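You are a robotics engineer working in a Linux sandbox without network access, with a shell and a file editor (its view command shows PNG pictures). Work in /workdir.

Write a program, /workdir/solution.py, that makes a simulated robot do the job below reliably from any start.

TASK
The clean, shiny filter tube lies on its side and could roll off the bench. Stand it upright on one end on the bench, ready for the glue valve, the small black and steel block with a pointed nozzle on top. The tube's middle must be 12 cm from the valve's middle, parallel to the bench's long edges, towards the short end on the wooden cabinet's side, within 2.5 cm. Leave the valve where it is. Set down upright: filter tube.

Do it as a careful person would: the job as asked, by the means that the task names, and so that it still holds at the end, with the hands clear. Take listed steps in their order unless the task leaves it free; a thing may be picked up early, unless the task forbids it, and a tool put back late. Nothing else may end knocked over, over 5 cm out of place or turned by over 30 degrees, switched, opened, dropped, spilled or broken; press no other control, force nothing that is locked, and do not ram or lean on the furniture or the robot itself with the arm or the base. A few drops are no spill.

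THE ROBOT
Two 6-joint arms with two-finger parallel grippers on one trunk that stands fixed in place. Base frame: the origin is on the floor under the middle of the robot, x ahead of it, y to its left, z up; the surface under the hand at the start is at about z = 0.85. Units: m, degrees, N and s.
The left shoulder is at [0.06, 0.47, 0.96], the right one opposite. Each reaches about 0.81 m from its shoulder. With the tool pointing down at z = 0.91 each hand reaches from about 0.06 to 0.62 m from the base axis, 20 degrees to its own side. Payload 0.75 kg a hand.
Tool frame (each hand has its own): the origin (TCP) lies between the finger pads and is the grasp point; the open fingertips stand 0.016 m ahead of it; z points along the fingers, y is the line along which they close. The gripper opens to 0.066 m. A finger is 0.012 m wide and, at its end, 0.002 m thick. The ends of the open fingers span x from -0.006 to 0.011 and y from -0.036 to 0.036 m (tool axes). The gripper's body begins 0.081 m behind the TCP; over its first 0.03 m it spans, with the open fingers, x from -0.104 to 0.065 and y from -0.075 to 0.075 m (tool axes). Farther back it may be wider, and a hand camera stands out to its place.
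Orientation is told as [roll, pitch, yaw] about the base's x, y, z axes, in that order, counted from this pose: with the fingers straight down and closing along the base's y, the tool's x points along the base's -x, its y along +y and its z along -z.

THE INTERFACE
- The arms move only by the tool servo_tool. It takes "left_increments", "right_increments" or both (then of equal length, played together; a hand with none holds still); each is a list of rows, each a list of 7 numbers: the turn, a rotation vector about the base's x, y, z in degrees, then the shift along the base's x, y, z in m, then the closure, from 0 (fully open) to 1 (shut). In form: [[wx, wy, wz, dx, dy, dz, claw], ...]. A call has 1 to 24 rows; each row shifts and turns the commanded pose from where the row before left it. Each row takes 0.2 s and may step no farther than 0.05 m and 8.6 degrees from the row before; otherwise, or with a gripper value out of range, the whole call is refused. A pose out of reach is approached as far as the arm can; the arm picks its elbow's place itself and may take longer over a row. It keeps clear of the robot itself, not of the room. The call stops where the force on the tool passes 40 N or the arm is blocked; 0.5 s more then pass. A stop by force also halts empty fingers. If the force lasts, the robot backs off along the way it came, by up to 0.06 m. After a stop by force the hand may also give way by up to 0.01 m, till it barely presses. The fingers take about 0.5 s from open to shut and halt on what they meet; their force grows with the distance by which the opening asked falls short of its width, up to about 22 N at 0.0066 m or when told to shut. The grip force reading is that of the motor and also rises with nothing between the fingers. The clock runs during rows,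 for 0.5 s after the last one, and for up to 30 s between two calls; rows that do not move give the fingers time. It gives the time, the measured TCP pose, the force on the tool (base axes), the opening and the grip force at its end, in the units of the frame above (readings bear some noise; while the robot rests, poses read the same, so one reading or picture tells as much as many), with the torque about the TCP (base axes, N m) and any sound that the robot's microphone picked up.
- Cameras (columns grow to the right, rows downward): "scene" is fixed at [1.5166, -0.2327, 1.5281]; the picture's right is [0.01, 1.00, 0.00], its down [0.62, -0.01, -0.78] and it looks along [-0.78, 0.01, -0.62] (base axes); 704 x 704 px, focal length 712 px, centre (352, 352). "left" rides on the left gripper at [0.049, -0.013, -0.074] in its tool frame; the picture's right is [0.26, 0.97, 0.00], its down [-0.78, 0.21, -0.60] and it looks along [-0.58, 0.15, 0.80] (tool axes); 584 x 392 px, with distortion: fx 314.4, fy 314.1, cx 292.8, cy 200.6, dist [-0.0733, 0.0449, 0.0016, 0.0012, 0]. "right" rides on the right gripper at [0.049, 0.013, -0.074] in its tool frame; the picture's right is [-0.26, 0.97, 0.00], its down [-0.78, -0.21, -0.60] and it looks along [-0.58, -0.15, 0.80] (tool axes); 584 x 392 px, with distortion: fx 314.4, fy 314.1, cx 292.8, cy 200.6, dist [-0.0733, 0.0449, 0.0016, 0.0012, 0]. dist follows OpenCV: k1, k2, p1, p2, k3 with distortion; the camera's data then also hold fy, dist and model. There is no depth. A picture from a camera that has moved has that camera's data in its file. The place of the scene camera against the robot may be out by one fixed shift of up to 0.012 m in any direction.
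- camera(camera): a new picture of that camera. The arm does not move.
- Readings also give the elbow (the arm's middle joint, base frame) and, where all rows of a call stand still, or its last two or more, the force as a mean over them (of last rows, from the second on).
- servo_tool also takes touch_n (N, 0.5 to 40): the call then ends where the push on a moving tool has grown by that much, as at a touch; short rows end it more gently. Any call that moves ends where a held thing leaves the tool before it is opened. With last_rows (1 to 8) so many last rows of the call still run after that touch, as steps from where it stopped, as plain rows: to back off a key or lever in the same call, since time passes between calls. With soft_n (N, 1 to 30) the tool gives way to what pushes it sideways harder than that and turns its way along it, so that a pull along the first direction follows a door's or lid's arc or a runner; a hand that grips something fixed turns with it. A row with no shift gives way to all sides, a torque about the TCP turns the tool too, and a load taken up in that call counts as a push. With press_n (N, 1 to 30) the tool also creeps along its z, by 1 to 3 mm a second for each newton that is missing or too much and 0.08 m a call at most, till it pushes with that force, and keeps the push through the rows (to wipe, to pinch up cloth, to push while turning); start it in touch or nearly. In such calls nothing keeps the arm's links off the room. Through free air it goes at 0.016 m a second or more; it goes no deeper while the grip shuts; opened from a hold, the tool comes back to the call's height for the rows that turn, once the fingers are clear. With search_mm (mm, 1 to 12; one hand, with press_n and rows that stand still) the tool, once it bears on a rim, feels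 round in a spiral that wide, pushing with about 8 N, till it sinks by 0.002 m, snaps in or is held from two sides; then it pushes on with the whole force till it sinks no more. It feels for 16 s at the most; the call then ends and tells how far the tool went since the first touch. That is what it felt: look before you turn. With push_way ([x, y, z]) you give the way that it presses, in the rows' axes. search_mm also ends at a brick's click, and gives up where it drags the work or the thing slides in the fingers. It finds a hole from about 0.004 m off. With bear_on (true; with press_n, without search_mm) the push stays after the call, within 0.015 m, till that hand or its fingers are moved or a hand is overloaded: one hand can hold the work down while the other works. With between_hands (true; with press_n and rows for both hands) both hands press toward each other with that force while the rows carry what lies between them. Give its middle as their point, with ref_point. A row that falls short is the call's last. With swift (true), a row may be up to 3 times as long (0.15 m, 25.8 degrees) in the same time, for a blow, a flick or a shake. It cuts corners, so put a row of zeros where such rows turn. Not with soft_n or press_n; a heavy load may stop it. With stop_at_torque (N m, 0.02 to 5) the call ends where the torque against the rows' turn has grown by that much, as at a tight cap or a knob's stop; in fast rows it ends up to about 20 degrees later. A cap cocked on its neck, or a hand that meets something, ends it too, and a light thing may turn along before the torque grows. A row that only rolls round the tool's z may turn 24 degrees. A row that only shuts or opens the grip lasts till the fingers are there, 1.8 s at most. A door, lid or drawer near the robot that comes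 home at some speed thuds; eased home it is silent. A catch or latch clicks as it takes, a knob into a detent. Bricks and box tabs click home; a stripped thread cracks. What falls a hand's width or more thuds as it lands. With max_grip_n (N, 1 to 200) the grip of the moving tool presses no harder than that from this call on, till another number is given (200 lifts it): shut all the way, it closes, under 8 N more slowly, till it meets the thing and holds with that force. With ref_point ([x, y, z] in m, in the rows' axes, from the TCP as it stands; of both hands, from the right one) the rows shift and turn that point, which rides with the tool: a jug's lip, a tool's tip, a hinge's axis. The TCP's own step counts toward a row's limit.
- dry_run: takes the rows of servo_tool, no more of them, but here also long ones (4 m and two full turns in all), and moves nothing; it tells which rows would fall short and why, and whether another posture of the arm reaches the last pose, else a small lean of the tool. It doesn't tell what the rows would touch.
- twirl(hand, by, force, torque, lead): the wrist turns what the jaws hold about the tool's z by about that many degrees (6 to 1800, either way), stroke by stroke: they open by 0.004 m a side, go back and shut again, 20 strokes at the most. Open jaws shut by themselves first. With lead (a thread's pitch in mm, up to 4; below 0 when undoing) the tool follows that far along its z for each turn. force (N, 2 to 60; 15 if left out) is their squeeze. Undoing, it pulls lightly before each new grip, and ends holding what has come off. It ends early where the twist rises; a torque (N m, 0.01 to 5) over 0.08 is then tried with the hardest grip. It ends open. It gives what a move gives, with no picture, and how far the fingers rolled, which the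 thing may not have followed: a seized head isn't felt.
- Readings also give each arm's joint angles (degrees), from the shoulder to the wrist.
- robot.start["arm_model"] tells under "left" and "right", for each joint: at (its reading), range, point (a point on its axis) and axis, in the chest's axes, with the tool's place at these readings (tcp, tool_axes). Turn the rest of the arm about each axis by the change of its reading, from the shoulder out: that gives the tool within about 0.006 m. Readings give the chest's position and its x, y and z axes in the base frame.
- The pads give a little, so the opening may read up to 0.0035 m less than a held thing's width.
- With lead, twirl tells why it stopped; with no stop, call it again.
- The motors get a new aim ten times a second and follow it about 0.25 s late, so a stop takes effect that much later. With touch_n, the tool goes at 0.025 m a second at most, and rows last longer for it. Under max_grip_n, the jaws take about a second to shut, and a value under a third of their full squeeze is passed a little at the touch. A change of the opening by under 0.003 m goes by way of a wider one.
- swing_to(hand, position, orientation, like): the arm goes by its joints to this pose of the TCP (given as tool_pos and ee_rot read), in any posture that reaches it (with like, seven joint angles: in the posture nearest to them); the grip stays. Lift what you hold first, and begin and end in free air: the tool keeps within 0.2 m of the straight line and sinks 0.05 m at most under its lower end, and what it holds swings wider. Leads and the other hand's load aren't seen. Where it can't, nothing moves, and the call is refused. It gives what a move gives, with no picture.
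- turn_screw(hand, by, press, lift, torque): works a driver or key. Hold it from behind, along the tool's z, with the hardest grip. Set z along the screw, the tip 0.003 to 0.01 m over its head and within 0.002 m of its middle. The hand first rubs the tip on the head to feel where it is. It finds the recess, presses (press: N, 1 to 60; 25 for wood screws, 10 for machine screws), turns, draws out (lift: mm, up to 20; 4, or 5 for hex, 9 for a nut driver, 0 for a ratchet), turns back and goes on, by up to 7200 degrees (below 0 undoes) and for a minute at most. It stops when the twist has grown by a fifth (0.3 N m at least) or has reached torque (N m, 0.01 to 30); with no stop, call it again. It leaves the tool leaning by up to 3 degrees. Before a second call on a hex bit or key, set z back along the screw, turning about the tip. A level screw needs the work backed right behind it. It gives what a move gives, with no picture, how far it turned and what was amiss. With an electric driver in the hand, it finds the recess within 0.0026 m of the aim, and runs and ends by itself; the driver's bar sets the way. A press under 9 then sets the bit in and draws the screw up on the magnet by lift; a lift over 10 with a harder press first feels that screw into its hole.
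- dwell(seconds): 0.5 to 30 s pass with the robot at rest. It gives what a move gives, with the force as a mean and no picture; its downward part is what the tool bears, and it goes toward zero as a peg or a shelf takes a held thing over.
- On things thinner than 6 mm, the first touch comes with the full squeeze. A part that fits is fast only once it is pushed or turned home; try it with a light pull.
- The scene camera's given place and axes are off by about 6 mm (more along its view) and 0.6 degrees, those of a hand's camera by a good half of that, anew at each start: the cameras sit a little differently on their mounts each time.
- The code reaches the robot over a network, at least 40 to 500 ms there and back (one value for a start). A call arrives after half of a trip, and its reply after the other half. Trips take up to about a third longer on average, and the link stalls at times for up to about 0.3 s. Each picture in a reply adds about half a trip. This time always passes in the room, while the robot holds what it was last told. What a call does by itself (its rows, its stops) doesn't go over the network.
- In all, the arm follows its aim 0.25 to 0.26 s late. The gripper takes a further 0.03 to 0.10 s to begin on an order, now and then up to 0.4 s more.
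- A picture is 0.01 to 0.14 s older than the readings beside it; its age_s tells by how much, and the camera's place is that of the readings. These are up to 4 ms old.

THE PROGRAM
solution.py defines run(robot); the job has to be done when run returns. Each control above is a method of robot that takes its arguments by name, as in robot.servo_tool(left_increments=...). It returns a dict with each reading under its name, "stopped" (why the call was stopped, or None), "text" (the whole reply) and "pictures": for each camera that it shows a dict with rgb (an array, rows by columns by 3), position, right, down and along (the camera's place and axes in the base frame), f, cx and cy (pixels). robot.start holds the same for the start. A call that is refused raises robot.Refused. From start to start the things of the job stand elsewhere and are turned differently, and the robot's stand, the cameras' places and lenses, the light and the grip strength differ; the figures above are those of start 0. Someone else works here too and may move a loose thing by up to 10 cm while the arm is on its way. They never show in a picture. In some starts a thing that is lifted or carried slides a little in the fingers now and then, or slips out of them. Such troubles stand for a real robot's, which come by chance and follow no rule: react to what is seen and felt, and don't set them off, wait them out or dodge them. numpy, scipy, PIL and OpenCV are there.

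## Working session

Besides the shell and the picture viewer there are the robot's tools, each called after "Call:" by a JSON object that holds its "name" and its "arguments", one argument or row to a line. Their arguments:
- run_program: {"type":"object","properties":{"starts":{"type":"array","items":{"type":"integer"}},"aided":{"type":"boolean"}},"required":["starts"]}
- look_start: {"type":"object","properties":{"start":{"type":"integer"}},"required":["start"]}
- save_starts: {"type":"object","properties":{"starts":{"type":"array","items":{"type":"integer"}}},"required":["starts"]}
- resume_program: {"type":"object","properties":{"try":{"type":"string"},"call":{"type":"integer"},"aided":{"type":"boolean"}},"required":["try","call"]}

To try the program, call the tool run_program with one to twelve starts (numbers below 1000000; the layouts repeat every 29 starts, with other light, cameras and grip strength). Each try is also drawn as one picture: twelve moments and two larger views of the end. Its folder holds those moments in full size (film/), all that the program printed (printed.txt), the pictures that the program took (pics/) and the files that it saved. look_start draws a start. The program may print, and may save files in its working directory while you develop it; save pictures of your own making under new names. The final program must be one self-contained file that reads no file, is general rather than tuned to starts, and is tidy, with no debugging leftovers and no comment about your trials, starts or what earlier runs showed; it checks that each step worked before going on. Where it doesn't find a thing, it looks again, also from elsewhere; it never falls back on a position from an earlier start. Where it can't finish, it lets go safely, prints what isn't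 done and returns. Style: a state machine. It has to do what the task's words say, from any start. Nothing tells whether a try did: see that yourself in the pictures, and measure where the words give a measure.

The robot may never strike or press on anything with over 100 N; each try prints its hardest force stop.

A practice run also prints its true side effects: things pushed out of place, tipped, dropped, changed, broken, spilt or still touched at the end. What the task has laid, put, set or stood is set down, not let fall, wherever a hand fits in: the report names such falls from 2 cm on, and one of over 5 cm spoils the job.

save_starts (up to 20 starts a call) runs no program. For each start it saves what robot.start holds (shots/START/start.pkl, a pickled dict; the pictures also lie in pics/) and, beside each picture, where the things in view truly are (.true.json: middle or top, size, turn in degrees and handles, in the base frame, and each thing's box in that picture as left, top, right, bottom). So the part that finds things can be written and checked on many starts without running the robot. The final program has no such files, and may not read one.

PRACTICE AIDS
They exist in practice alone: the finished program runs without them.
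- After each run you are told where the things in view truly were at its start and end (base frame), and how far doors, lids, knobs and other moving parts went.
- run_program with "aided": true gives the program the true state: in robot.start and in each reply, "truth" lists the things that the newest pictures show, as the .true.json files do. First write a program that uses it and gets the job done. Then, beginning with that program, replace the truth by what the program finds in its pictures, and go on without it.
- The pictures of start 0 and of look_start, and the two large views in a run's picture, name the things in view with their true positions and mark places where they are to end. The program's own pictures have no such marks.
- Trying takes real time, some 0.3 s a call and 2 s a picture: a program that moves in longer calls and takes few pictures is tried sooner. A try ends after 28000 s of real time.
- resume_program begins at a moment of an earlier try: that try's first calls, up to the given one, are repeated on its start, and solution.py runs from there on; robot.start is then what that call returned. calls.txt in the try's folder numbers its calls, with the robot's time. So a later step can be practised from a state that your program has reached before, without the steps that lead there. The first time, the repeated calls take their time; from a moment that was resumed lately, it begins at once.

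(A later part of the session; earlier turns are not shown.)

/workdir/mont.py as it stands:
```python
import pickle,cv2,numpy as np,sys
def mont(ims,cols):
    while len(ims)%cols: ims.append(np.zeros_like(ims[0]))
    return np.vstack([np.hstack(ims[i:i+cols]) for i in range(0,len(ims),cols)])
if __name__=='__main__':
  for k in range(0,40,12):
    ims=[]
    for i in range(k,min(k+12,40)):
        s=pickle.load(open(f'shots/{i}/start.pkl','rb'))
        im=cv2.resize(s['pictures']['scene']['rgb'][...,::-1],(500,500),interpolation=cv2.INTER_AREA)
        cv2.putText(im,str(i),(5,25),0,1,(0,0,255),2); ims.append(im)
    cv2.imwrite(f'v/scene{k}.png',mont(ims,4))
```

View /workdir/v/hands.png

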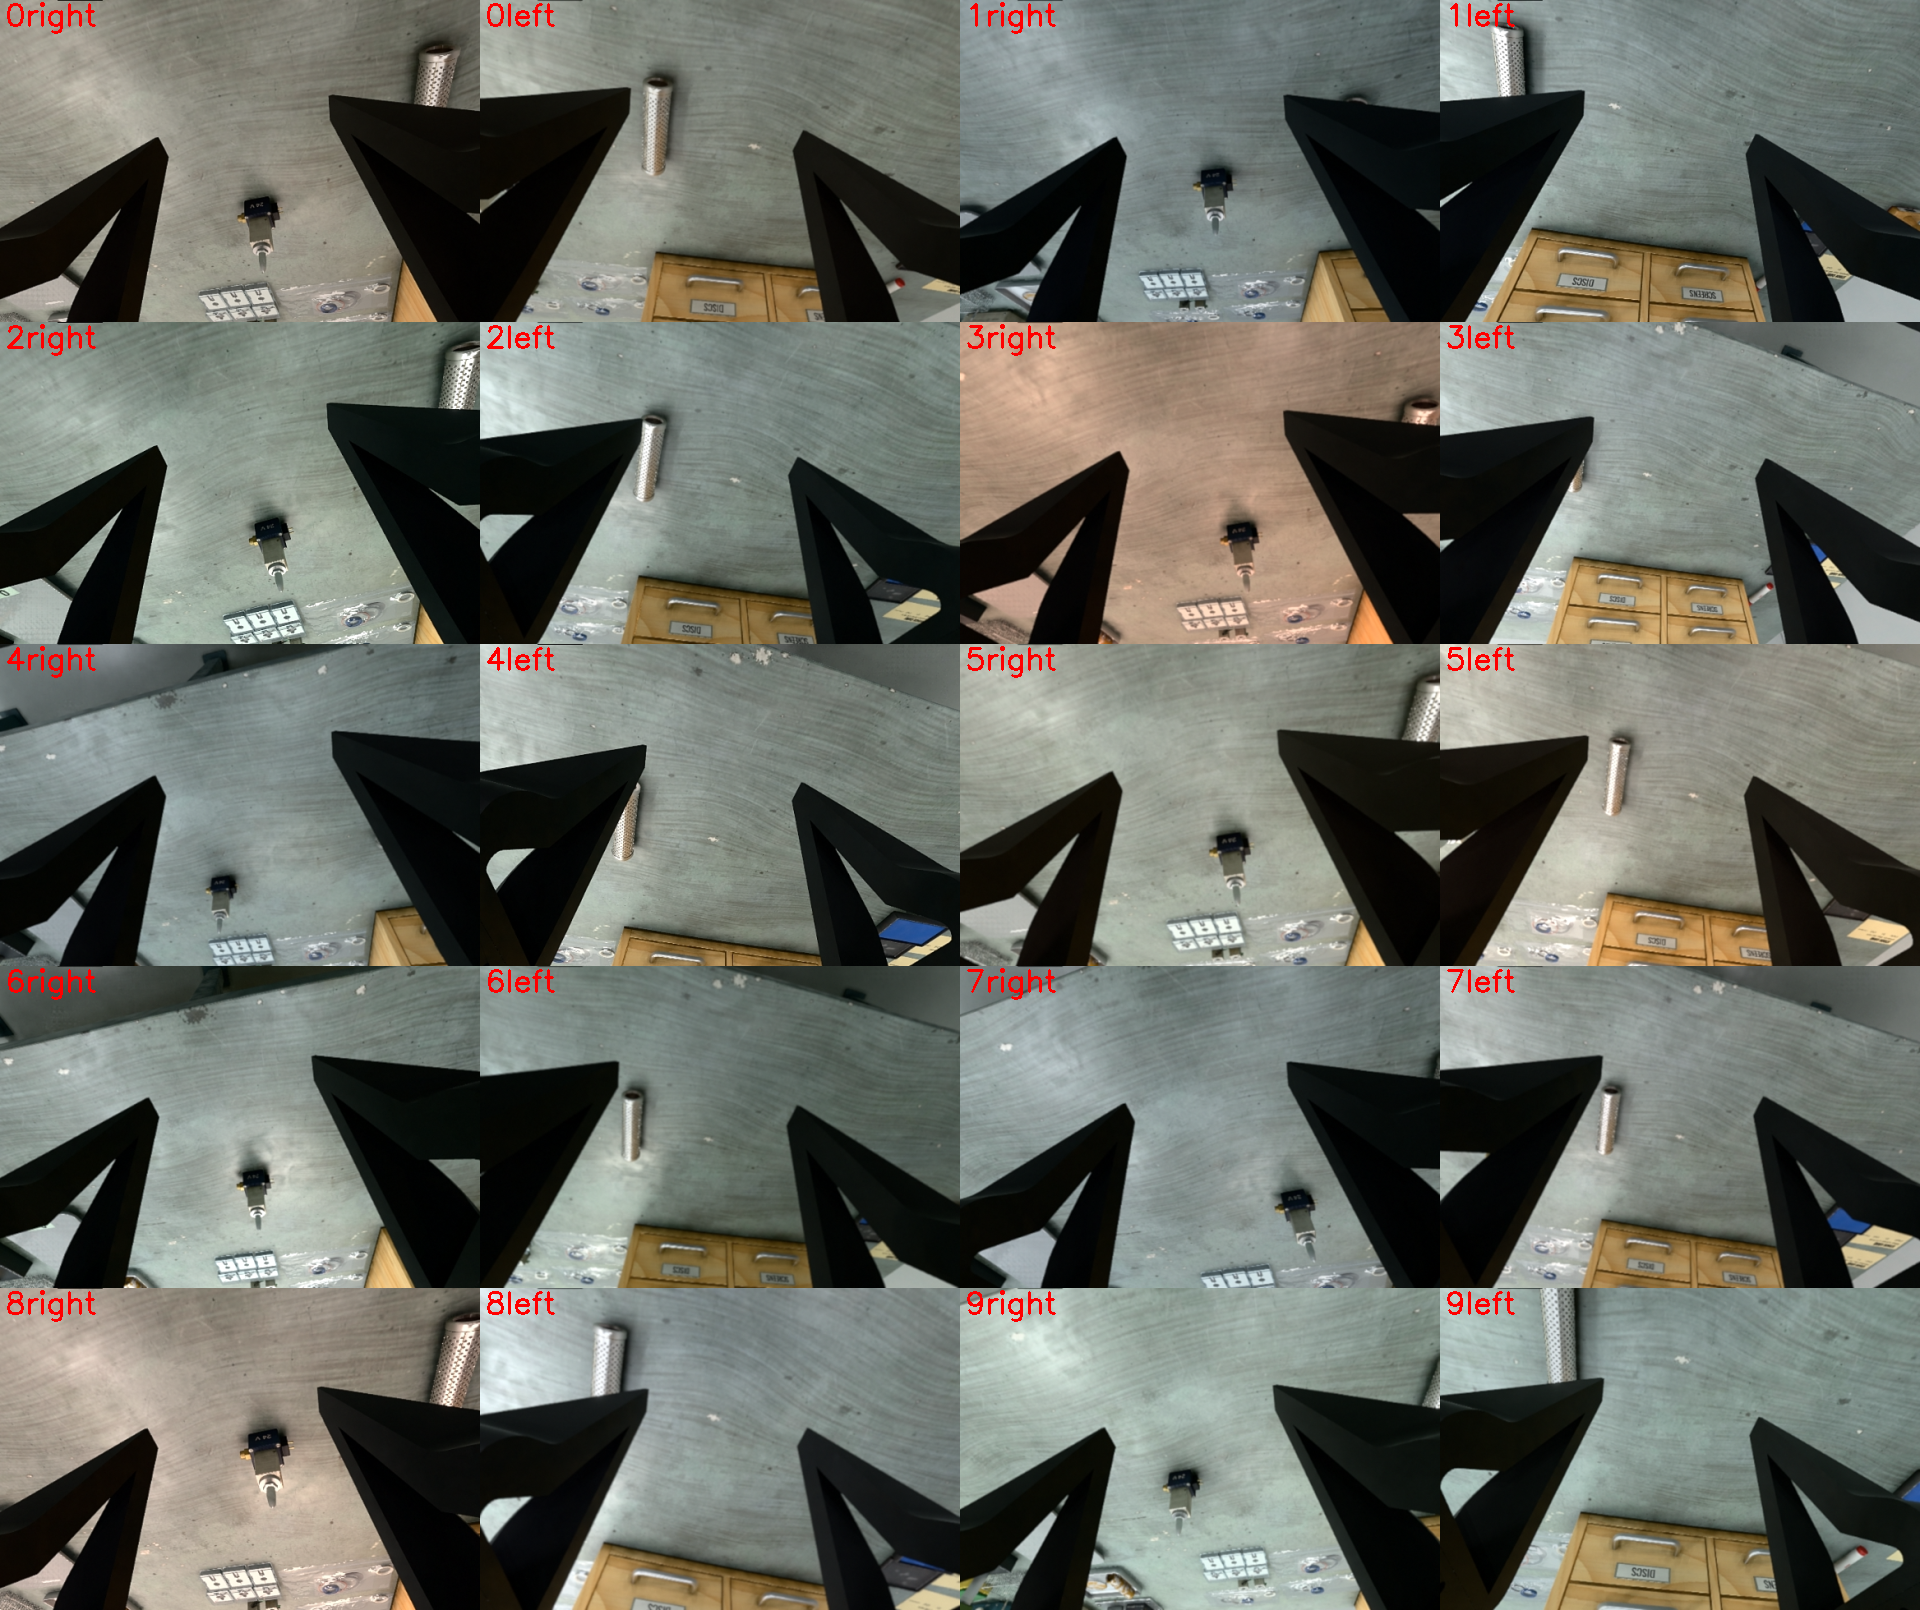

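```bash
cd /workdir; cat > t1.py <<'E'
import pickle,cv2,json,numpy as np
from scipy.spatial.transform import Rotation as Ro
np.set_printoptions(precision=4,suppress=True,linewidth=160)
R0=np.diag([-1.,1,-1])
def proj(p,P):
    R=np.array([p['right'],p['down'],p['along']]);q=(np.atleast_2d(P)-p['position'])@R.T
    K=np.array([[p['f'],0,p['cx']],[0,p.get('fy',p['f']),p['cy']],[0,0,1]])
    return cv2.projectPoints(q,np.zeros(3),np.zeros(3),K,p.get('dist',np.zeros(5)))[0][:,0]
for i in range(12):
    s=pickle.load(open(f'shots/{i}/start.pkl','rb'))
    for c in ('right',):
        p=s['pictures'][c]
        R=Ro.from_euler('xyz',s[c+'_ee_rot'],degrees=True).as_matrix()@R0
        T=json.load(open(f'shots/{i}/pics/000_{c}.true.json'))['things']
        n=[t for t in T if t['name']=='glue valve nozzle'][0]
        b=n.get('box',[0]*4)
        ps=s['pictures']['scene'];n2=[t for t in json.load(open(f'shots/{i}/pics/000_scene.true.json'))['things'] if t['name']=='glue valve nozzle'][0]['box']
        print(i,R.T@(p['position']-s[c+'_tool_pos']),R.T@p['along'],R.T@p['right'],proj(p,n['centre'])[0]-[(b[0]+b[2])/2,(b[1]+b[3])/2],proj(ps,n['centre'])[0]-[(n2[0]+n2[2])/2,(n2[1]+n2[3])/2],p['dist'])
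ims=[]
for i in (0,3,9,15,16,18,27,28,31,34):
    s=pickle.load(open(f'shots/{i}/start.pkl','rb'));row=[]
    for t in json.load(open(f'shots/{i}/pics/000_scene.true.json'))['things']:
        if t['name'] in('filter screen','glue valve'):
            b=t['box'];u,v=(b[0]+b[2])//2,(b[1]+b[3])//2
            row.append(cv2.resize(s['pictures']['scene']['rgb'][v-48:v+48,u-48:u+48,::-1],None,fx=4,fy=4,interpolation=cv2.INTER_CUBIC))
    ims.append(np.vstack(row))
from mont import mont
cv2.imwrite('v/crops.png',mont(ims,5))
E
python3 t1.py
```

```text
0 [ 0.0488  0.0114 -0.0733] [-0.5763 -0.1512  0.8032] [-0.2546  0.967  -0.0007] [-0.7422 -0.684 ] [4.8461 3.3583] [-0.0733  0.0449  0.0016  0.0012  0.    ]
1 [ 0.0491  0.0113 -0.0736] [-0.5767 -0.1527  0.8025] [-0.2552  0.9669  0.0006] [27.4057 11.614 ] [7.0234 2.5107] [-0.0733  0.0449  0.0016  0.0012  0.    ]
2 [ 0.0501  0.0133 -0.0732] [-0.5751 -0.1516  0.8038] [-0.2558  0.9667 -0.0008] [1.4609 2.8364] [-4.515   0.9373] [-0.0733  0.0449  0.0016  0.0012  0.    ]
3 [ 0.0482  0.0115 -0.0734] [-0.5762 -0.1521  0.803 ] [-0.2552  0.9669  0.    ] [12.4959 19.7151] [ 10.0337 -11.315 ] [-0.0733  0.0449  0.0016  0.0012  0.    ]
4 [ 0.0492  0.0146 -0.073 ] [-0.5772 -0.1511  0.8025] [-0.2554  0.9669 -0.0017] [ 6.1607 -4.095 ] [-1.6601  9.4662] [-0.0733  0.0449  0.0016  0.0012  0.    ]
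5 [ 0.048   0.0145 -0.0731] [-0.5764 -0.1523  0.8028] [-0.257   0.9665 -0.0011] [18.807  11.7183] [-6.3385  2.8535] [-0.0733  0.0449  0.0016  0.0012  0.    ]
6 [ 0.0496  0.0113 -0.0732] [-0.5777 -0.1507  0.8021] [-0.2547  0.967  -0.0017] [34.4377  5.2359] [ 4.1245 -5.5828] [-0.0733  0.0449  0.0016  0.0012  0.    ]
7 [ 0.0491  0.0116 -0.0731] [-0.5766 -0.1509  0.803 ] [-0.2547  0.967  -0.0013] [-12.6199  -4.7977] [-3.1779  1.2648] [-0.0733  0.0449  0.0016  0.0012  0.    ]
8 [ 0.0477  0.0117 -0.0735] [-0.5755 -0.1521  0.8035] [-0.2566  0.9666 -0.0008] [12.9166 -1.6624] [5.5162 8.7729] [-0.0733  0.0449  0.0016  0.0012  0.    ]
9 [ 0.0479  0.0113 -0.0734] [-0.5769 -0.1524  0.8025] [-0.2557  0.9668 -0.0002] [12.1927 20.3536] [-3.7501 -2.3675] [-0.0733  0.0449  0.0016  0.0012  0.    ]
10 [ 0.0502  0.0134 -0.0735] [-0.577  -0.153   0.8023] [-0.2559  0.9666  0.0003] [-11.5463   2.6358] [-2.9604  4.4936] [-0.0733  0.0449  0.0016  0.0012  0.    ]
11 [ 0.0472  0.0122 -0.0731] [-0.5785 -0.1523  0.8013] [-0.2555  0.9668 -0.0006] [16.4415 -1.8459] [-0.8341 -3.7792] [-0.0733  0.0449  0.0016  0.0012  0.    ]
```

View /workdir/v/crops.png

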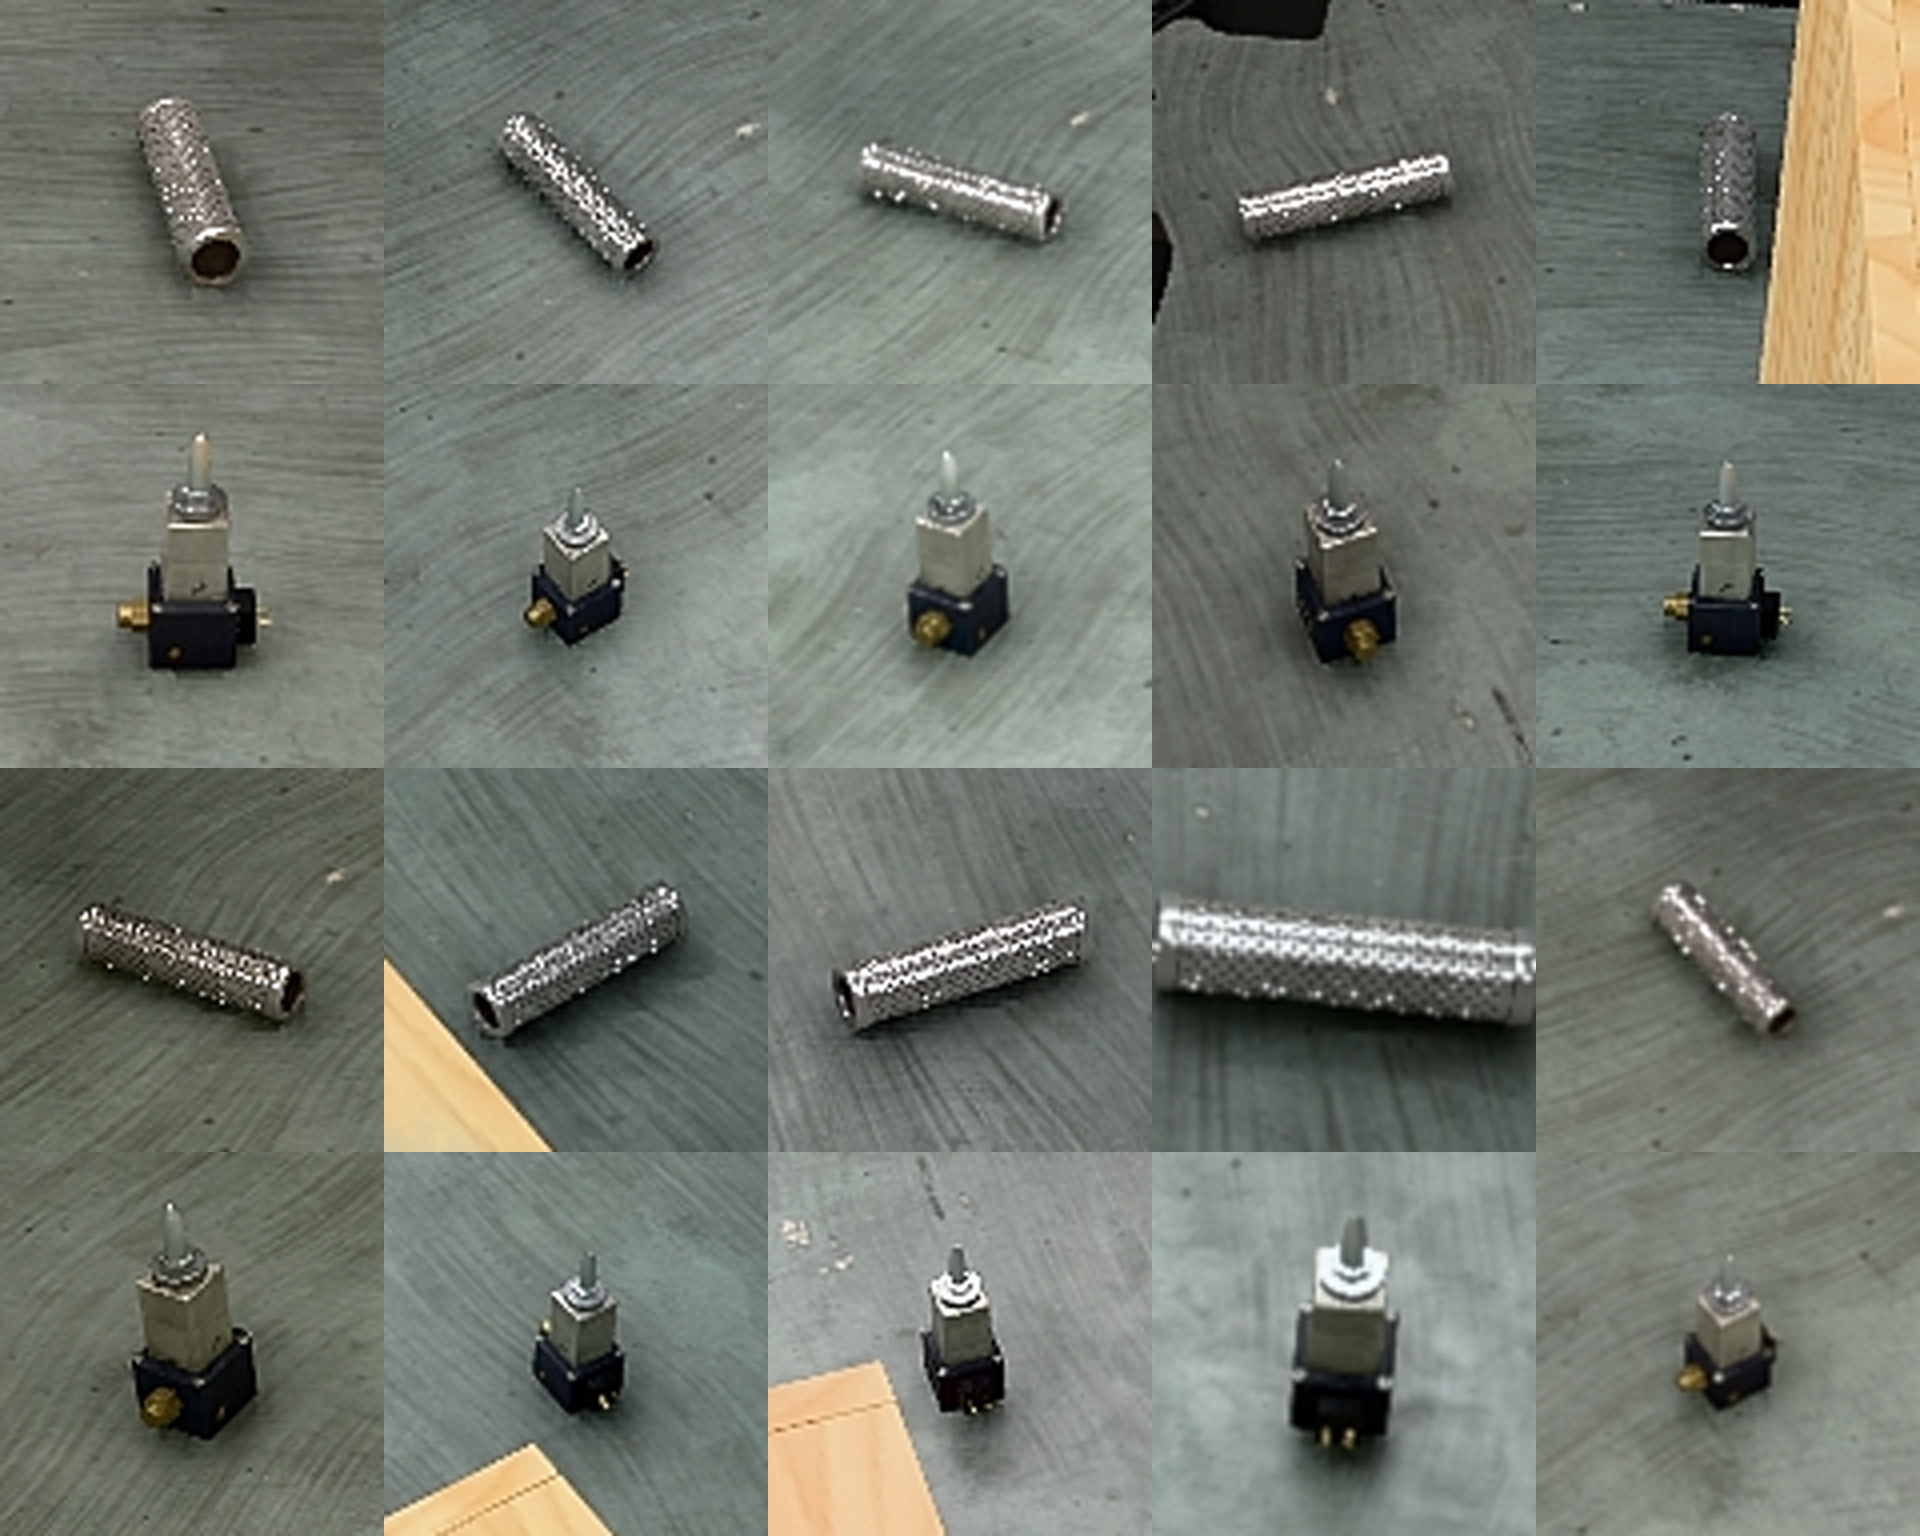

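```bash
cd /workdir; cat > t2.py <<'E'
import pickle,cv2,json,numpy as np
from scipy.spatial.transform import Rotation as Ro
np.set_printoptions(precision=1,suppress=True,linewidth=160)
R0=np.diag([-1.,1,-1])
def proj(p,P):
    R=np.array([p['right'],p['down'],p['along']]);q=(np.atleast_2d(P)-p['position'])@R.T
    K=np.array([[p['f'],0,p['cx']],[0,p.get('fy',p['f']),p['cy']],[0,0,1]])
    return cv2.projectPoints(q,np.zeros(3),np.zeros(3),K,p.get('dist',np.zeros(5)))[0][:,0]
for i in range(20):
    s=pickle.load(open(f'shots/{i}/start.pkl','rb'))
    c='right'
    p=s['pictures'][c]
    R=Ro.from_euler('xyz',s[c+'_ee_rot'],degrees=True).as_matrix()@R0
    T=json.load(open(f'shots/{i}/pics/000_{c}.true.json'))['things']
    n=[t for t in T if t['name']=='glue valve nozzle'][0]
    b=n.get('box',[0]*4)
    g=cv2.GaussianBlur(p['rgb'].max(2),(0,0),1)<45
    k,l=cv2.connectedComponents(g.astype(np.uint8))
    out=[]
    for seed,d in (((150,300),(0.5,-1)),((480,300),(-1,-1))):
        m=l[280:390,seed[0]-30:seed[0]+30];m=np.bincount(m[m>0]).argmax()
        v,u=np.nonzero(l==m);j=np.argmax(u*d[0]+v*d[1]);out+=[u[j],v[j]]
    tips=proj(p,np.array(s[c+'_tool_pos'])+np.array([[-.006,-.033,.016],[-.006,.033,.016]])@R.T)
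    print(i,np.array(out),tips.ravel(),proj(p,n['centre'])[0]-[(b[0]+b[2])/2,(b[1]+b[3])/2])
E
python3 t2.py
```

```text
0 [191 168 401 117] [210.3 196.2 401.1 153.8] [-0.7 -0.7]
1 [190 168 396 116] [211.6 195.9 401.8 153.6] [27.4 11.6]
2 [190 151 400  99] [207.  200.8 395.7 158.8] [1.5 2.8]
3 [193 159 396 109] [209.7 194.8 400.9 152.1] [12.5 19.7]
4 [188 161 405 107] [202.2 199.2 391.3 157. ] [ 6.2 -4.1]
5 [185 157 389 105] [201.6 196.6 391.7 153.6] [18.8 11.7]
6 [179 161 381 110] [211.1 197.7 401.4 155.4] [34.4  5.2]
7 [200 168 399 118] [209.7 197.3 400.5 154.9] [-12.6  -4.8]
8 [178 172 387 122] [208.7 193.9 400.1 150.7] [12.9 -1.7]
9 [175 172 384 119] [210.  193.6 401.6 150.6] [12.2 20.4]
10 [191 164 394 113] [207.4 199.7 395.6 158. ] [-11.5   2.6]
11 [184 144 408  86] [206.3 192.6 398.6 149.3] [16.4 -1.8]
12 [174 156 387 103] [207.6 191.8 400.  148.4] [-13.2   0.7]
13 [182 170 393 118] [207.1 192.7 398.9 149.4] [15.7 -2.6]
14 [186 155 405 100] [202.5 199.7 391.5 157.4] [-0.9 15.3]
15 [185 169 393 118] [205.4 197.9 394.4 155.8] [23.  20.5]
16 [171 168 388 113] [205.7 193.6 396.9 150.5] [16.  17.9]
17 [191 168 398 118] [210.8 194.1 402.7 151.2] [ 22.  -13.1]
18 [180 156 397 101] [212.2 196.3 402.5 153.4] [ 10.4 -16.4]
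19 [195 162 412 110] [205.4 199.7 393.7 157.7] [-9.1  2.1]
```

```bash
cd /workdir; cat > kin.py <<'E'
import numpy as np
from scipy.spatial.transform import Rotation
UP=np.array([0,0,1.])
TOOL_DOWN=np.diag([-1.,1,-1])
TOOL_AHEAD=np.array([[0,0,1.],[0,1,0],[-1,0,0]])
def unit(v): return np.asarray(v,float)/np.linalg.norm(v)
def rot(axis,deg):
    c,s=np.cos(np.radians(deg)),np.sin(np.radians(deg))
    return np.array({'x':[[1,0,0],[0,c,-s],[0,s,c]],'y':[[c,0,s],[0,1,0],[-s,0,c]],'z':[[c,-s,0],[s,c,0],[0,0,1]]}[axis])
def heading(d): return np.array([np.cos(np.radians(d)),np.sin(np.radians(d)),0])
class Arm:
    def __init__(s,name,start):
        m=start['arm_model'][name];P=np.array(m['point']);s.name=name
        s.shoulder=P[1]+start['chest position'];s.side=np.sign(m['axis'][0][2])
        s.l1=np.linalg.norm(P[3]-P[1]);s.l2=np.linalg.norm(P[5]-P[3]);s.l3=np.linalg.norm(m['tcp']-P[5])
        u=P[3]-P[1];s.crank=np.degrees(np.arctan2(np.hypot(*u[:2]),u[2]))-m['at'][1]
        s.lim=np.delete(np.array(m['range']),2,0)
    def fk(s,q):
        A=rot('z',s.side*q[0]);e=s.shoulder+A@rot('y',q[1]+s.crank)[:,2]*s.l1
        B=A@rot('y',q[1]+q[2]-90);w=e+B[:,0]*s.l2
        R=B@rot('x',s.side*q[3])@rot('y',q[4])@rot('x',s.side*q[5])@TOOL_AHEAD
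        return w+R[:,2]*s.l3,R
    def ik(s,p,R):
        w=p-R[:,2]*s.l3-s.shoulder;d=np.linalg.norm(w)
        if d>s.l1+s.l2-1e-3 or d<0.15: return None,d
        h=np.degrees(np.arctan2(w[1],w[0]));el=np.degrees(np.arcsin(w[2]/d))
        a=np.degrees(np.arccos((s.l1**2+d*d-s.l2**2)/(2*s.l1*d)));b=np.degrees(np.arccos((s.l2**2+d*d-s.l1**2)/(2*s.l2*d)))
        q1=90-el-a-s.crank;fp=b-el
        M=(rot('z',h)@rot('y',fp)).T@R@TOOL_AHEAD.T
        q4=np.degrees(np.arctan2(M[1,0],-M[2,0]));q5=np.degrees(np.arccos(np.clip(M[0,0],-1,1)));q6=np.degrees(np.arctan2(M[0,1],M[0,2]))
        return np.array([s.side*h,q1,fp+90-q1,s.side*q4,q5,s.side*q6]),d
def pose(r,h): return np.array(r[h+'_tool_pos']),Rotation.from_euler('xyz',r[h+'_ee_rot'],degrees=True).as_matrix()@TOOL_DOWN
def tool(yaw,pitch,flip):
    R=rot('z',yaw)@rot('y',pitch)@TOOL_AHEAD
    return R@rot('z',180) if flip else R
E
cat > t3.py <<'E'
from kin import *
import pickle,json
np.set_printoptions(precision=0,suppress=True,linewidth=200)
for i in range(29):
    s=pickle.load(open(f'shots/{i}/start.pkl','rb'))
    A={h:Arm(h,s) for h in('left','right')}
    if i==0:
        for h in A: print(A[h].ik(*pose(s,h)),s[h+'_joint angles'],A[h].l1,A[h].l2,A[h].l3,A[h].crank)
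    T={t['name']:np.array(t.get('centre',0)) for t in json.load(open(f'shots/{i}/pics/000_scene.true.json'))['things']}
    g=T['glue valve']+[0,.12,.04];c=T['filter screen']
    L=A['left'];Rr=A['right']
    hd=lambda a:np.degrees(np.arctan2(*(g-a.shoulder)[1::-1]))
    print(i,'pickN',L.ik(c,tool(0,45,0))[0],'placeL',L.ik(g,tool(hd(L)+15,45,1))[0],'%.3f'%L.ik(g,tool(hd(L)+15,45,1))[1],'placeR',Rr.ik(g,tool(hd(Rr)-15,45,1))[0],'%.3f'%Rr.ik(g,tool(hd(Rr)-15,45,1))[1])
E
python3 t3.py
```

```text
(array([52., 16., 74.,  0., 91., 52.]), np.float64(0.5181757654800281)) [51.7, 15.8, 0.0, 73.7, 0.0, 91.2, 51.6] 0.3058245738981745 0.29996543134167974 0.19971234313381833 11.226570753996008
(array([53., 22., 64., -0., 94., 53.]), np.float64(0.5426081460126614)) [53.0, 22.2, 0.0, 64.1, -0.1, 94.5, 52.9] 0.30582512977190085 0.30004189707439194 0.19981814231946005 11.223935725634547
0 pickN [ 59.  35.  90. -58.  46.  98.] placeL [  48.   46.   54.  -22.   38. -149.] 0.563 placeR [  47.   43.   62.  -24.   35. -147.] 0.548
1 pickN [ 55.  28. 101. -64.  41. 102.] placeL [  48.   26.   90.  -35.   24. -133.] 0.468 placeR [  55.   47.   54.  -22.   38. -149.] 0.565
2 pickN [ 55.  28. 101. -64.  41. 102.] placeL [  46.   43.   61.  -23.   35. -147.] 0.551 placeR [  48.   48.   52.  -21.   39. -150.] 0.568
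3 pickN [ 50.  33.  93. -60.  39.  94.] placeL [  43.   47.   53.  -21.   39. -149.] 0.567 placeR None 0.612
4 pickN [ 54.  39.  81. -55.  44.  89.] placeL None 0.654 placeR [  39.   40.   66.  -25.   33. -145.] 0.538
5 pickN [ 55.  28. 101. -64.  41. 103.] placeL [  45.   42.   63.  -24.   34. -146.] 0.544 placeR [  48.   52.   45.  -20.   42. -152.] 0.580
6 pickN [ 50.  33.  93. -60.  39.  94.] placeL [  48.   43.   61.  -24.   35. -147.] 0.549 placeR [  48.   44.   60.  -23.   36. -147.] 0.553
7 pickN [ 50.  33.  93. -60.  39.  94.] placeL [  39.   47.   54.  -22.   38. -149.] 0.565 placeR None 0.651
8 pickN [ 51.  23. 112. -70.  36. 107.] placeL [  46.   22.   98.  -40.   22. -127.] 0.441 placeR [  57.   53.   42.  -19.   43. -152.] 0.584
9 pickN [ 51.  23. 112. -70.  36. 107.] placeL [  53.   44.   58.  -23.   36. -148.] 0.555 placeR [  48.   31.   82.  -31.   27. -137.] 0.493
10 pickN [ 50.  33.  93. -60.  39.  94.] placeL None 0.695 placeR [  35.   28.   87.  -34.   25. -135.] 0.478
11 pickN [ 55.  28. 101. -64.  41. 103.] placeL None 0.683 placeR [  36.   39.   68.  -26.   32. -144.] 0.532
12 pickN [ 55.  28. 101. -64.  41. 103.] placeL [  45.   49.   49.  -21.   40. -150.] 0.573 placeR [  46.   53.   43.  -19.   43. -152.] 0.583
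13 pickN [ 55.  28. 101. -64.  41. 102.] placeL [  46.   28.   88.  -34.   25. -134.] 0.474 placeR [  54.   50.   47.  -20.   41. -151.] 0.577
14 pickN [ 55.  28. 101. -64.  41. 102.] placeL None 0.663 placeR [  38.   46.   55.  -22.   37. -149.] 0.561
15 pickN [ 55.  28. 101. -64.  40. 103.] placeL None 0.651 placeR [  39.   26.   91.  -36.   24. -132.] 0.466
16 pickN [ 55.  28. 101. -64.  41. 102.] placeL [  46.   54.   41.  -19.   44. -153.] 0.586 placeR [  45.   51.   45.  -20.   42. -151.] 0.579
17 pickN [ 46.  27. 103. -67.  34.  99.] placeL None 0.620 placeR [  42.   49.   50.  -21.   40. -150.] 0.571
18 pickN [ 59.  34.  90. -58.  46.  97.] placeL [  53.   53.   41.  -19.   44. -152.] 0.585 placeR [  45.   29.   85.  -33.   26. -136.] 0.483
19 pickN [ 59.  34.  90. -58.  46.  98.] placeL [  57.   54.   40.  -19.   44. -153.] 0.586 placeR [  46.   22.   98.  -40.   22. -128.] 0.441
20 pickN [ 55.  28. 101. -64.  41. 102.] placeL [  51.   29.   85.  -33.   26. -136.] 0.484 placeR [  54.   37.   72.  -27.   31. -143.] 0.524
21 pickN [ 51.  23. 112. -70.  36. 107.] placeL [  49.   23.   96.  -39.   22. -129.] 0.449 placeR [  57.   45.   58.  -23.   36. -148.] 0.557
22 pickN [ 51.  23. 112. -70.  36. 107.] placeL None 0.670 placeR [  37.   38.   69.  -26.   32. -144.] 0.529
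23 pickN [ 51.  23. 112. -70.  36. 107.] placeL [  42.   38.   69.  -26.   32. -144.] 0.530 placeR None 0.619
24 pickN [ 51.  23. 112. -70.  36. 107.] placeL [  48.   43.   60.  -23.   35. -147.] 0.552 placeR [  48.   43.   61.  -24.   35. -147.] 0.550
25 pickN [ 55.  28. 101. -64.  41. 103.] placeL None 0.696 placeR [  35.   40.   67.  -25.   33. -145.] 0.535
26 pickN [ 62.  42.  76. -53.  51.  92.] placeL [  52.   39.   68.  -26.   32. -144.] 0.532 placeR [  50.   34.   76.  -29.   29. -141.] 0.511
27 pickN [ 54.  39.  81. -55.  44.  89.] placeL [  54.   57.   34.  -18.   47. -154.] 0.593 placeR [  45.   29.   86.  -33.   26. -136.] 0.482
28 pickN [ 55.  28. 101. -64.  41. 102.] placeL None 0.649 placeR [  39.   45.   58.  -23.   36. -148.] 0.557
```

```bash
cd /workdir; cat > exp_common.py <<'E'
import pickle
np.set_printoptions(precision=4,suppress=True,linewidth=200)
class X:
    def __init__(s,robot):
        s.robot=robot;s.r=robot.start;s.A={h:Arm(h,s.r) for h in('left','right')};s.claw={'left':0,'right':0}
        s.cmd={h:pose(s.r,h) for h in s.A};s.log=[('start',s.r)];s.T={};s.note(s.r)
    def note(s,r):
        t=r.get('truth',[])
        if isinstance(t,dict): t=t.get('things',[])
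        for k in t: s.T[k['name']]=k
    def rep(s,h,tag):
        p,R=pose(s.r,h);c,C=s.cmd[h];t=s.T.get('filter screen',{})
        print(tag,'t',s.r['t'],'p',p,'err',(p-c)*1000,Rotation.from_matrix(R@C.T).as_rotvec(degrees=True).round(1),'F',s.r[h+'_wrist_force'],'w',s.r[h+'_gripper_width'],s.r[h+'_finger_force'],s.r['stopped'],list(s.r.get('pictures',{})),'|',t.get('centre'),t.get('yaw'),t.get('tilt'))
    def play(s,h,path,tag='',**kw):
        p,R=s.cmd[h];rows=[]
        for a,B in path:
            rows.append([*Rotation.from_matrix(B@R.T).as_rotvec(degrees=True),*(a-p),s.claw[h]]);p,R=a,B
        for i in range(0,len(rows),24):
            s.r=s.robot.servo_tool(**{h+'_increments':[[float(x) for x in r] for r in rows[i:i+24]]},**kw);s.note(s.r)
        s.cmd[h]=(p,R);s.log.append((tag,s.r));s.rep(h,tag)
    def line(s,h,p,R=None,step=0.03,tag='',**kw):
        a,A=s.cmd[h];R=A if R is None else R
        w=Rotation.from_matrix(R@A.T).as_rotvec()
        n=int(max(1,np.ceil(np.linalg.norm(p-a)/step),np.ceil(np.degrees(np.linalg.norm(w))/7)))
        s.play(h,[(a+(p-a)*k/n,Rotation.from_rotvec(w*k/n).as_matrix()@A) for k in range(1,n+1)],tag,**kw)
    def joint(s,h,p,R,tag=''):
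        A=s.A[h];q0=A.ik(*s.cmd[h])[0];q1=A.ik(p,R)[0]
        for n in range(1,100):
            P=[A.fk(q0+(q1-q0)*k/n) for k in range(n+1)]
            if all(np.linalg.norm(a[0]-b[0])<0.035 and Rotation.from_matrix(a[1]@b[1].T).magnitude()<0.14 for a,b in zip(P,P[1:])): break
        s.play(h,P[1:],tag)
    def grip(s,h,c,n=1,tag='grip',**kw):
        s.claw[h]=c;s.play(h,[s.cmd[h]]*n,tag,**kw)
    def cam(s,c,tag):
        r=s.robot.camera(camera=c);s.note(r);s.log.append((tag,r))
    def save(s): pickle.dump(s.log,open('log.pkl','wb'))
E
cat > e1.py <<'E'
def run(robot):
    x=X(robot);h='left';A=x.A[h]
    try:
        c=np.array(x.T['filter screen']['centre']);g=np.array(x.T['glue valve']['centre'])+[0,.12,0]
        x.line('right',np.array([.25,-.3,1.08]),tag='park')
        R=tool(0,45,0);tcp=c+[-0.022,0,0.008]
        x.joint(h,tcp-R[:,2]*0.06+UP*0.02,R,'hover')
        print(x.r['text'])
        x.play(h,[x.cmd[h]],'still')
        x.play(h,[x.cmd[h]],'still')
        x.line(h,tcp+UP*0.025,tag='near')
        x.line(h,tcp+UP*0.010,tag='down')
        x.line(h,tcp-UP*0.01,tag='touch',touch_n=3,step=0.004)
        print(x.r['text'])
        x.cmd[h]=pose(x.r,h)
        x.line(h,x.cmd[h][0]+UP*0.003,tag='back')
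        x.grip(h,1)
        x.line(h,tcp+UP*0.10,tag='lift')
        hd=np.degrees(np.arctan2(*(g-A.shoulder)[1::-1]))
        R=tool(hd+15,45,1)
        x.joint(h,tcp+UP*0.10,R,'turn')
        t=np.array([g[0],g[1],0.85+0.057+0.014])-heading(hd+15)*0.008
        x.line(h,t+UP*0.025,tag='over')
        x.cam('scene','over');x.cam('right','over');x.cam('left','over')
        x.line(h,t-UP*0.015,tag='set',touch_n=3,step=0.004)
        print(x.r['text'])
        x.cmd[h]=pose(x.r,h)
        x.grip(h,0.5,tag='loosen')
        x.grip(h,0,tag='open')
        x.line(h,x.cmd[h][0]-R[:,2]*0.09,tag='away')
        x.cam('scene','end');x.rep(h,'end')
    finally: x.save()
E
cat kin.py exp_common.py e1.py > solution.py
```

```text
(no output)
```

Call:
{"name": "run_program", "arguments": {
  "starts": [1],
  "aided": true
}}

```text
start 1: the program ran to its end; ended at 27 s after 21 calls; force stops 0; side effects: none; picture: runs/003_start1/film.png
truly, at the start (base frame, m): filter screen middle [0.443, 0.12, 0.864], turned -90.0 degrees; bench middle top [0.8, -0.13, 0.85], turned -90.0 degrees; glue valve nozzle middle [0.492, -0.053, 0.935], turned -90.0 degrees; glue valve middle [0.492, -0.052, 0.886], turned -90.0 degrees
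truly, at the end (base frame, m): filter screen middle [0.494, 0.074, 0.907], turned 76.0 degrees; bench middle top [0.8, -0.13, 0.85], turned -90.0 degrees; glue valve nozzle middle [0.492, -0.053, 0.935], turned -90.0 degrees; glue valve middle [0.492, -0.052, 0.886], turned -90.0 degrees; valve needle middle [0.788, -0.135, 0.856], turned -89.0 degrees; needle case lid middle [0.788, -0.135, 0.863], turned to -0.0 degrees (shut 0.0, open 170.0); needle case middle [0.788, -0.135, 0.855], turned -89.0 degrees
truly, parts that move: seals drawer slides from 0 (shut) to 190 (open) mm: 0 at the start, 0 to 0 on the way, 0 at the end; discs drawer slides from 0 (shut) to 190 (open) mm: 0 at the start, 0 to 0 on the way, 0 at the end; needle case lid turns from 0 (shut) to 170 (open) degrees: -0 at the start, -0 to -0 on the way, -0 at the end; needle case lid turns from 0 (shut) to 170 (open) degrees: -0 at the start, -0 to -0 on the way, -0 at the end; needle case lid turns from 0 (shut) to 170 (open) degrees: -0 at the start, -0 to -0 on the way, -0 at the end; nozzle case lid turns from 0 (shut) to 170 (open) degrees: -0 at the start, -0 to -0 on the way, -0 at the end
6 0.2 None [] | [0.443, 0.12, 0.864] -90.0 90
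grip t 12.8 p [0.4194 0.1212 0.8652] err [-0.1  1.2 -3.7] [ 0.4 -0.   0.1] F [-1.9, 4.4, 2.6] w 0.0278 22.8 None [] | [0.443, 0.122, 0.864] -90.0 90
lift t 14.2 p [0.4177 0.1226 0.9472] err [ -3.3   2.6 -24.8] [ 2.7  1.3 -0.1] F [0.2, 0.1, -8.8] w 0.0277 22.9 None [] | [0.441, 0.126, 0.945] -90.0 89
turn t 20.6 p [0.42   0.1204 0.9539] err [ -1.    0.4 -18.1] [1.9 2.  0.4] F [10.4, -13.5, -3.2] w 0.0277 22.8 None [] | [0.43, 0.122, 0.935] 75.0 2
over t 22.0 p [0.4799 0.0728 0.9386] err [-5.0325  1.0516 -7.4   ] [ 0.9  1.  -0.1] F [-10.7, 12.7, -0.5] w 0.0277 22.4 None [] | [0.489, 0.073, 0.92] 74.0 3
set t 23.6 p [0.4819 0.0726 0.9355] err [-3.0325  0.8516 29.5   ] [1.2 1.1 0.2] F [-4.6, 4.3, -2.4] w 0.0277 22.6 stopped in row 3 (left hand): the force on the tool changed by as much as was asked; the commanded pose now lies on the row's line, as far along as the tool got [] | [0.491, 0.073, 0.917] 75.0 3
t: 23.6
left_tool_pos: [0.4819, 0.0726, 0.9355]
left_ee_rot: [-0.8, 43.5, 151.7]
left_wrist_force: [-4.6, 4.3, -2.4]
left_wrist_torque: [-0.2, -0.14, -0.18]
left_gripper_width: 0.0277
left_finger_force: 22.6
left_joint angles: [48.2, 24.3, 0.0, 91.1, -33.1, 26.8, -135.2]
left_elbow: [0.1811, 0.3383, 1.2075]
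right_tool_pos: [0.2518, -0.2981, 1.0862]
right_ee_rot: [-0.3, 0.6, 0.1]
right_wrist_force: [-1.5, -1.3, -2.3]
right_wrist_torque: [0.05, -0.27, 0.0]
right_gripper_width: 0.0659
right_finger_force: 0.0
right_joint angles: [41.7, -18.6, 0.0, 104.3, 0.2, 95.0, 41.6]
right_elbow: [0.0343, -0.4964, 1.2634]
left joints allow a turn about the tool's z of: [40.0, -310.0]
chest position: [-0.0, -0.0, 0.9598]
chest axes: [[1.0, 0.0, 0.0], [0.0, 1.0, 0.0], [0.0, 0.0, 1.0]]
stopped in row 3 (left hand): the force on the tool changed by as much as was asked; the commanded pose now lies on the row's line, as far along as the tool got
loosen t 24.6 p [0.482  0.0735 0.9358] err [0.1 0.9 0.3] [ 0.2  0.6 -0.1] F [-9.0, 7.4, -1.7] w 0.0326 0.0 None [] | [0.494, 0.074, 0.907] 76.0 0
open t 25.6 p [0.4821 0.0733 0.936 ] err [0.2 0.7 0.5] [ 0.2  0.5 -0.1] F [-5.2, 5.3, -1.1] w 0.0658 0.1 None [] | [0.494, 0.074, 0.907] 76.0 0
away t 27.0 p [0.4326 0.101  0.9948] err [ 6.9218 -1.418  -4.3396] [0.4 0.7 0.1] F [11.7, -12.3, -1.3] w 0.0658 0.0 None [] | [0.494, 0.074, 0.907] 76.0 0
end t 27.0 p [0.4326 0.101  0.9948] err [ 6.9218 -1.418  -4.3396] [0.4 0.7 0.1] F [11.7, -12.3, -1.3] w 0.0658 0.0 None [] | [0.494, 0.074, 0.907] 76.0 0
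```

```bash
cd /workdir; ls runs/003_start1 runs/003_start1/pics runs/003_start1/film; grep -E " t [0-9]|stopped" runs/003_start1/printed.txt | head -14; cat runs/003_start1/calls.txt | cut -c1-150
```

```text
runs/003_start1:
calls.txt
film
film.png
log.pkl
pics
printed.txt
solution.py

runs/003_start1/film:
00_0s.png
01_5s.png
02_5s.png
03_10s.png
04_10s.png
05_20s.png
06_20s.png
07_22s.png
08_22s.png
09_27s.png
10_27s.png
11_27s.png

runs/003_start1/pics:
000_left.json
000_left.png
000_right.json
000_right.png
000_scene.json
000_scene.png
017_scene.json
017_scene.png
018_right.json
018_right.png
019_left.json
019_left.png
024_scene.json
024_scene.png
park t 2.4 p [ 0.2538 -0.2954  1.0868] err [3.8 4.6 6.8] [ 0.4  0.  -0. ] F [8.4, 8.4, 5.5] w 0.0659 0.0 None [] | [0.443, 0.12, 0.864] -90.0 90
hover t 5.2 p [0.3776 0.1207 0.9383] err [-0.9736  0.7     3.8736] [-0.1 -0.3 -0.2] F [2.6, -3.8, 5.0] w 0.066 0.1 None [] | [0.443, 0.12, 0.864] -90.0 90
still t 6.0 p [0.3773 0.1205 0.9382] err [-1.2736  0.5     3.7736] [-0.1 -0.4 -0.1] F [1.9, -2.9, 4.5] w 0.066 0.0 None [] | [0.443, 0.12, 0.864] -90.0 90
still t 6.8 p [0.3772 0.1206 0.9379] err [-1.3736  0.6     3.4736] [-0.1 -0.4 -0.2] F [1.2, -3.0, 3.9] w 0.066 0.1 None [] | [0.443, 0.12, 0.864] -90.0 90
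near t 7.8 p [0.4158 0.1241 0.8987] err [-5.2  4.1  1.7] [ 0.4 -0.1 -0.3] F [-7.7, 11.9, 2.8] w 0.066 0.1 None [] | [0.443, 0.12, 0.864] -90.0 90
down t 8.7 p [0.4186 0.1209 0.8874] err [-2.4  0.9  5.4] [-0.4 -0.6 -0.3] F [0.4, -2.6, 6.0] w 0.066 0.1 None [] | [0.443, 0.12, 0.864] -90.0 90
touch t 10.4 p [0.4195 0.12   0.8659] err [-1.5  0.   3.9] [-0.4 -0.6 -0.4] F [0.0, -2.3, 5.1] w 0.066 0.1 None [] | [0.443, 0.12, 0.864] -90.0 90
back t 11.3 p [0.4192 0.1203 0.8655] err [-0.3  0.3 -3.4] [0.2 0.1 0. ] F [0.9, -3.2, 2.2] w 0.066 0.2 None [] | [0.443, 0.12, 0.864] -90.0 90
grip t 12.8 p [0.4194 0.1212 0.8652] err [-0.1  1.2 -3.7] [ 0.4 -0.   0.1] F [-1.9, 4.4, 2.6] w 0.0278 22.8 None [] | [0.443, 0.122, 0.864] -90.0 90
lift t 14.2 p [0.4177 0.1226 0.9472] err [ -3.3   2.6 -24.8] [ 2.7  1.3 -0.1] F [0.2, 0.1, -8.8] w 0.0277 22.9 None [] | [0.441, 0.126, 0.945] -90.0 89
turn t 20.6 p [0.42   0.1204 0.9539] err [ -1.    0.4 -18.1] [1.9 2.  0.4] F [10.4, -13.5, -3.2] w 0.0277 22.8 None [] | [0.43, 0.122, 0.935] 75.0 2
over t 22.0 p [0.4799 0.0728 0.9386] err [-5.0325  1.0516 -7.4   ] [ 0.9  1.  -0.1] F [-10.7, 12.7, -0.5] w 0.0277 22.4 None [] | [0.489, 0.073, 0.92] 74.0 3
set t 23.6 p [0.4819 0.0726 0.9355] err [-3.0325  0.8516 29.5   ] [1.2 1.1 0.2] F [-4.6, 4.3, -2.4] w 0.0277 22.6 stopped in row 3 (left hand): the force on the tool changed by as much as was asked; the commanded pose now lies on the row's line, as far along as the tool got [] | [0.491, 0.073, 0.917] 75.0 3
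stopped in row 3 (left hand): the force on the tool changed by as much as was asked; the commanded pose now lies on the row's line, as far along as the tool got
1 2.4 s servo_tool
2 5.2 s servo_tool
3 6.0 s servo_tool
4 6.8 s servo_tool
5 7.8 s servo_tool
6 8.7 s servo_tool
7 10.4 s servo_tool
8 11.3 s servo_tool
9 12.8 s servo_tool
10 14.2 s servo_tool
11 19.6 s servo_tool
12 20.6 s servo_tool
13 22.0 s servo_tool
14 22.1 s camera
15 22.2 s camera
16 22.4 s camera
17 23.6 s servo_tool
18 24.6 s servo_tool
19 25.6 s servo_tool
20 27.0 s servo_tool
21 27.1 s camera
```

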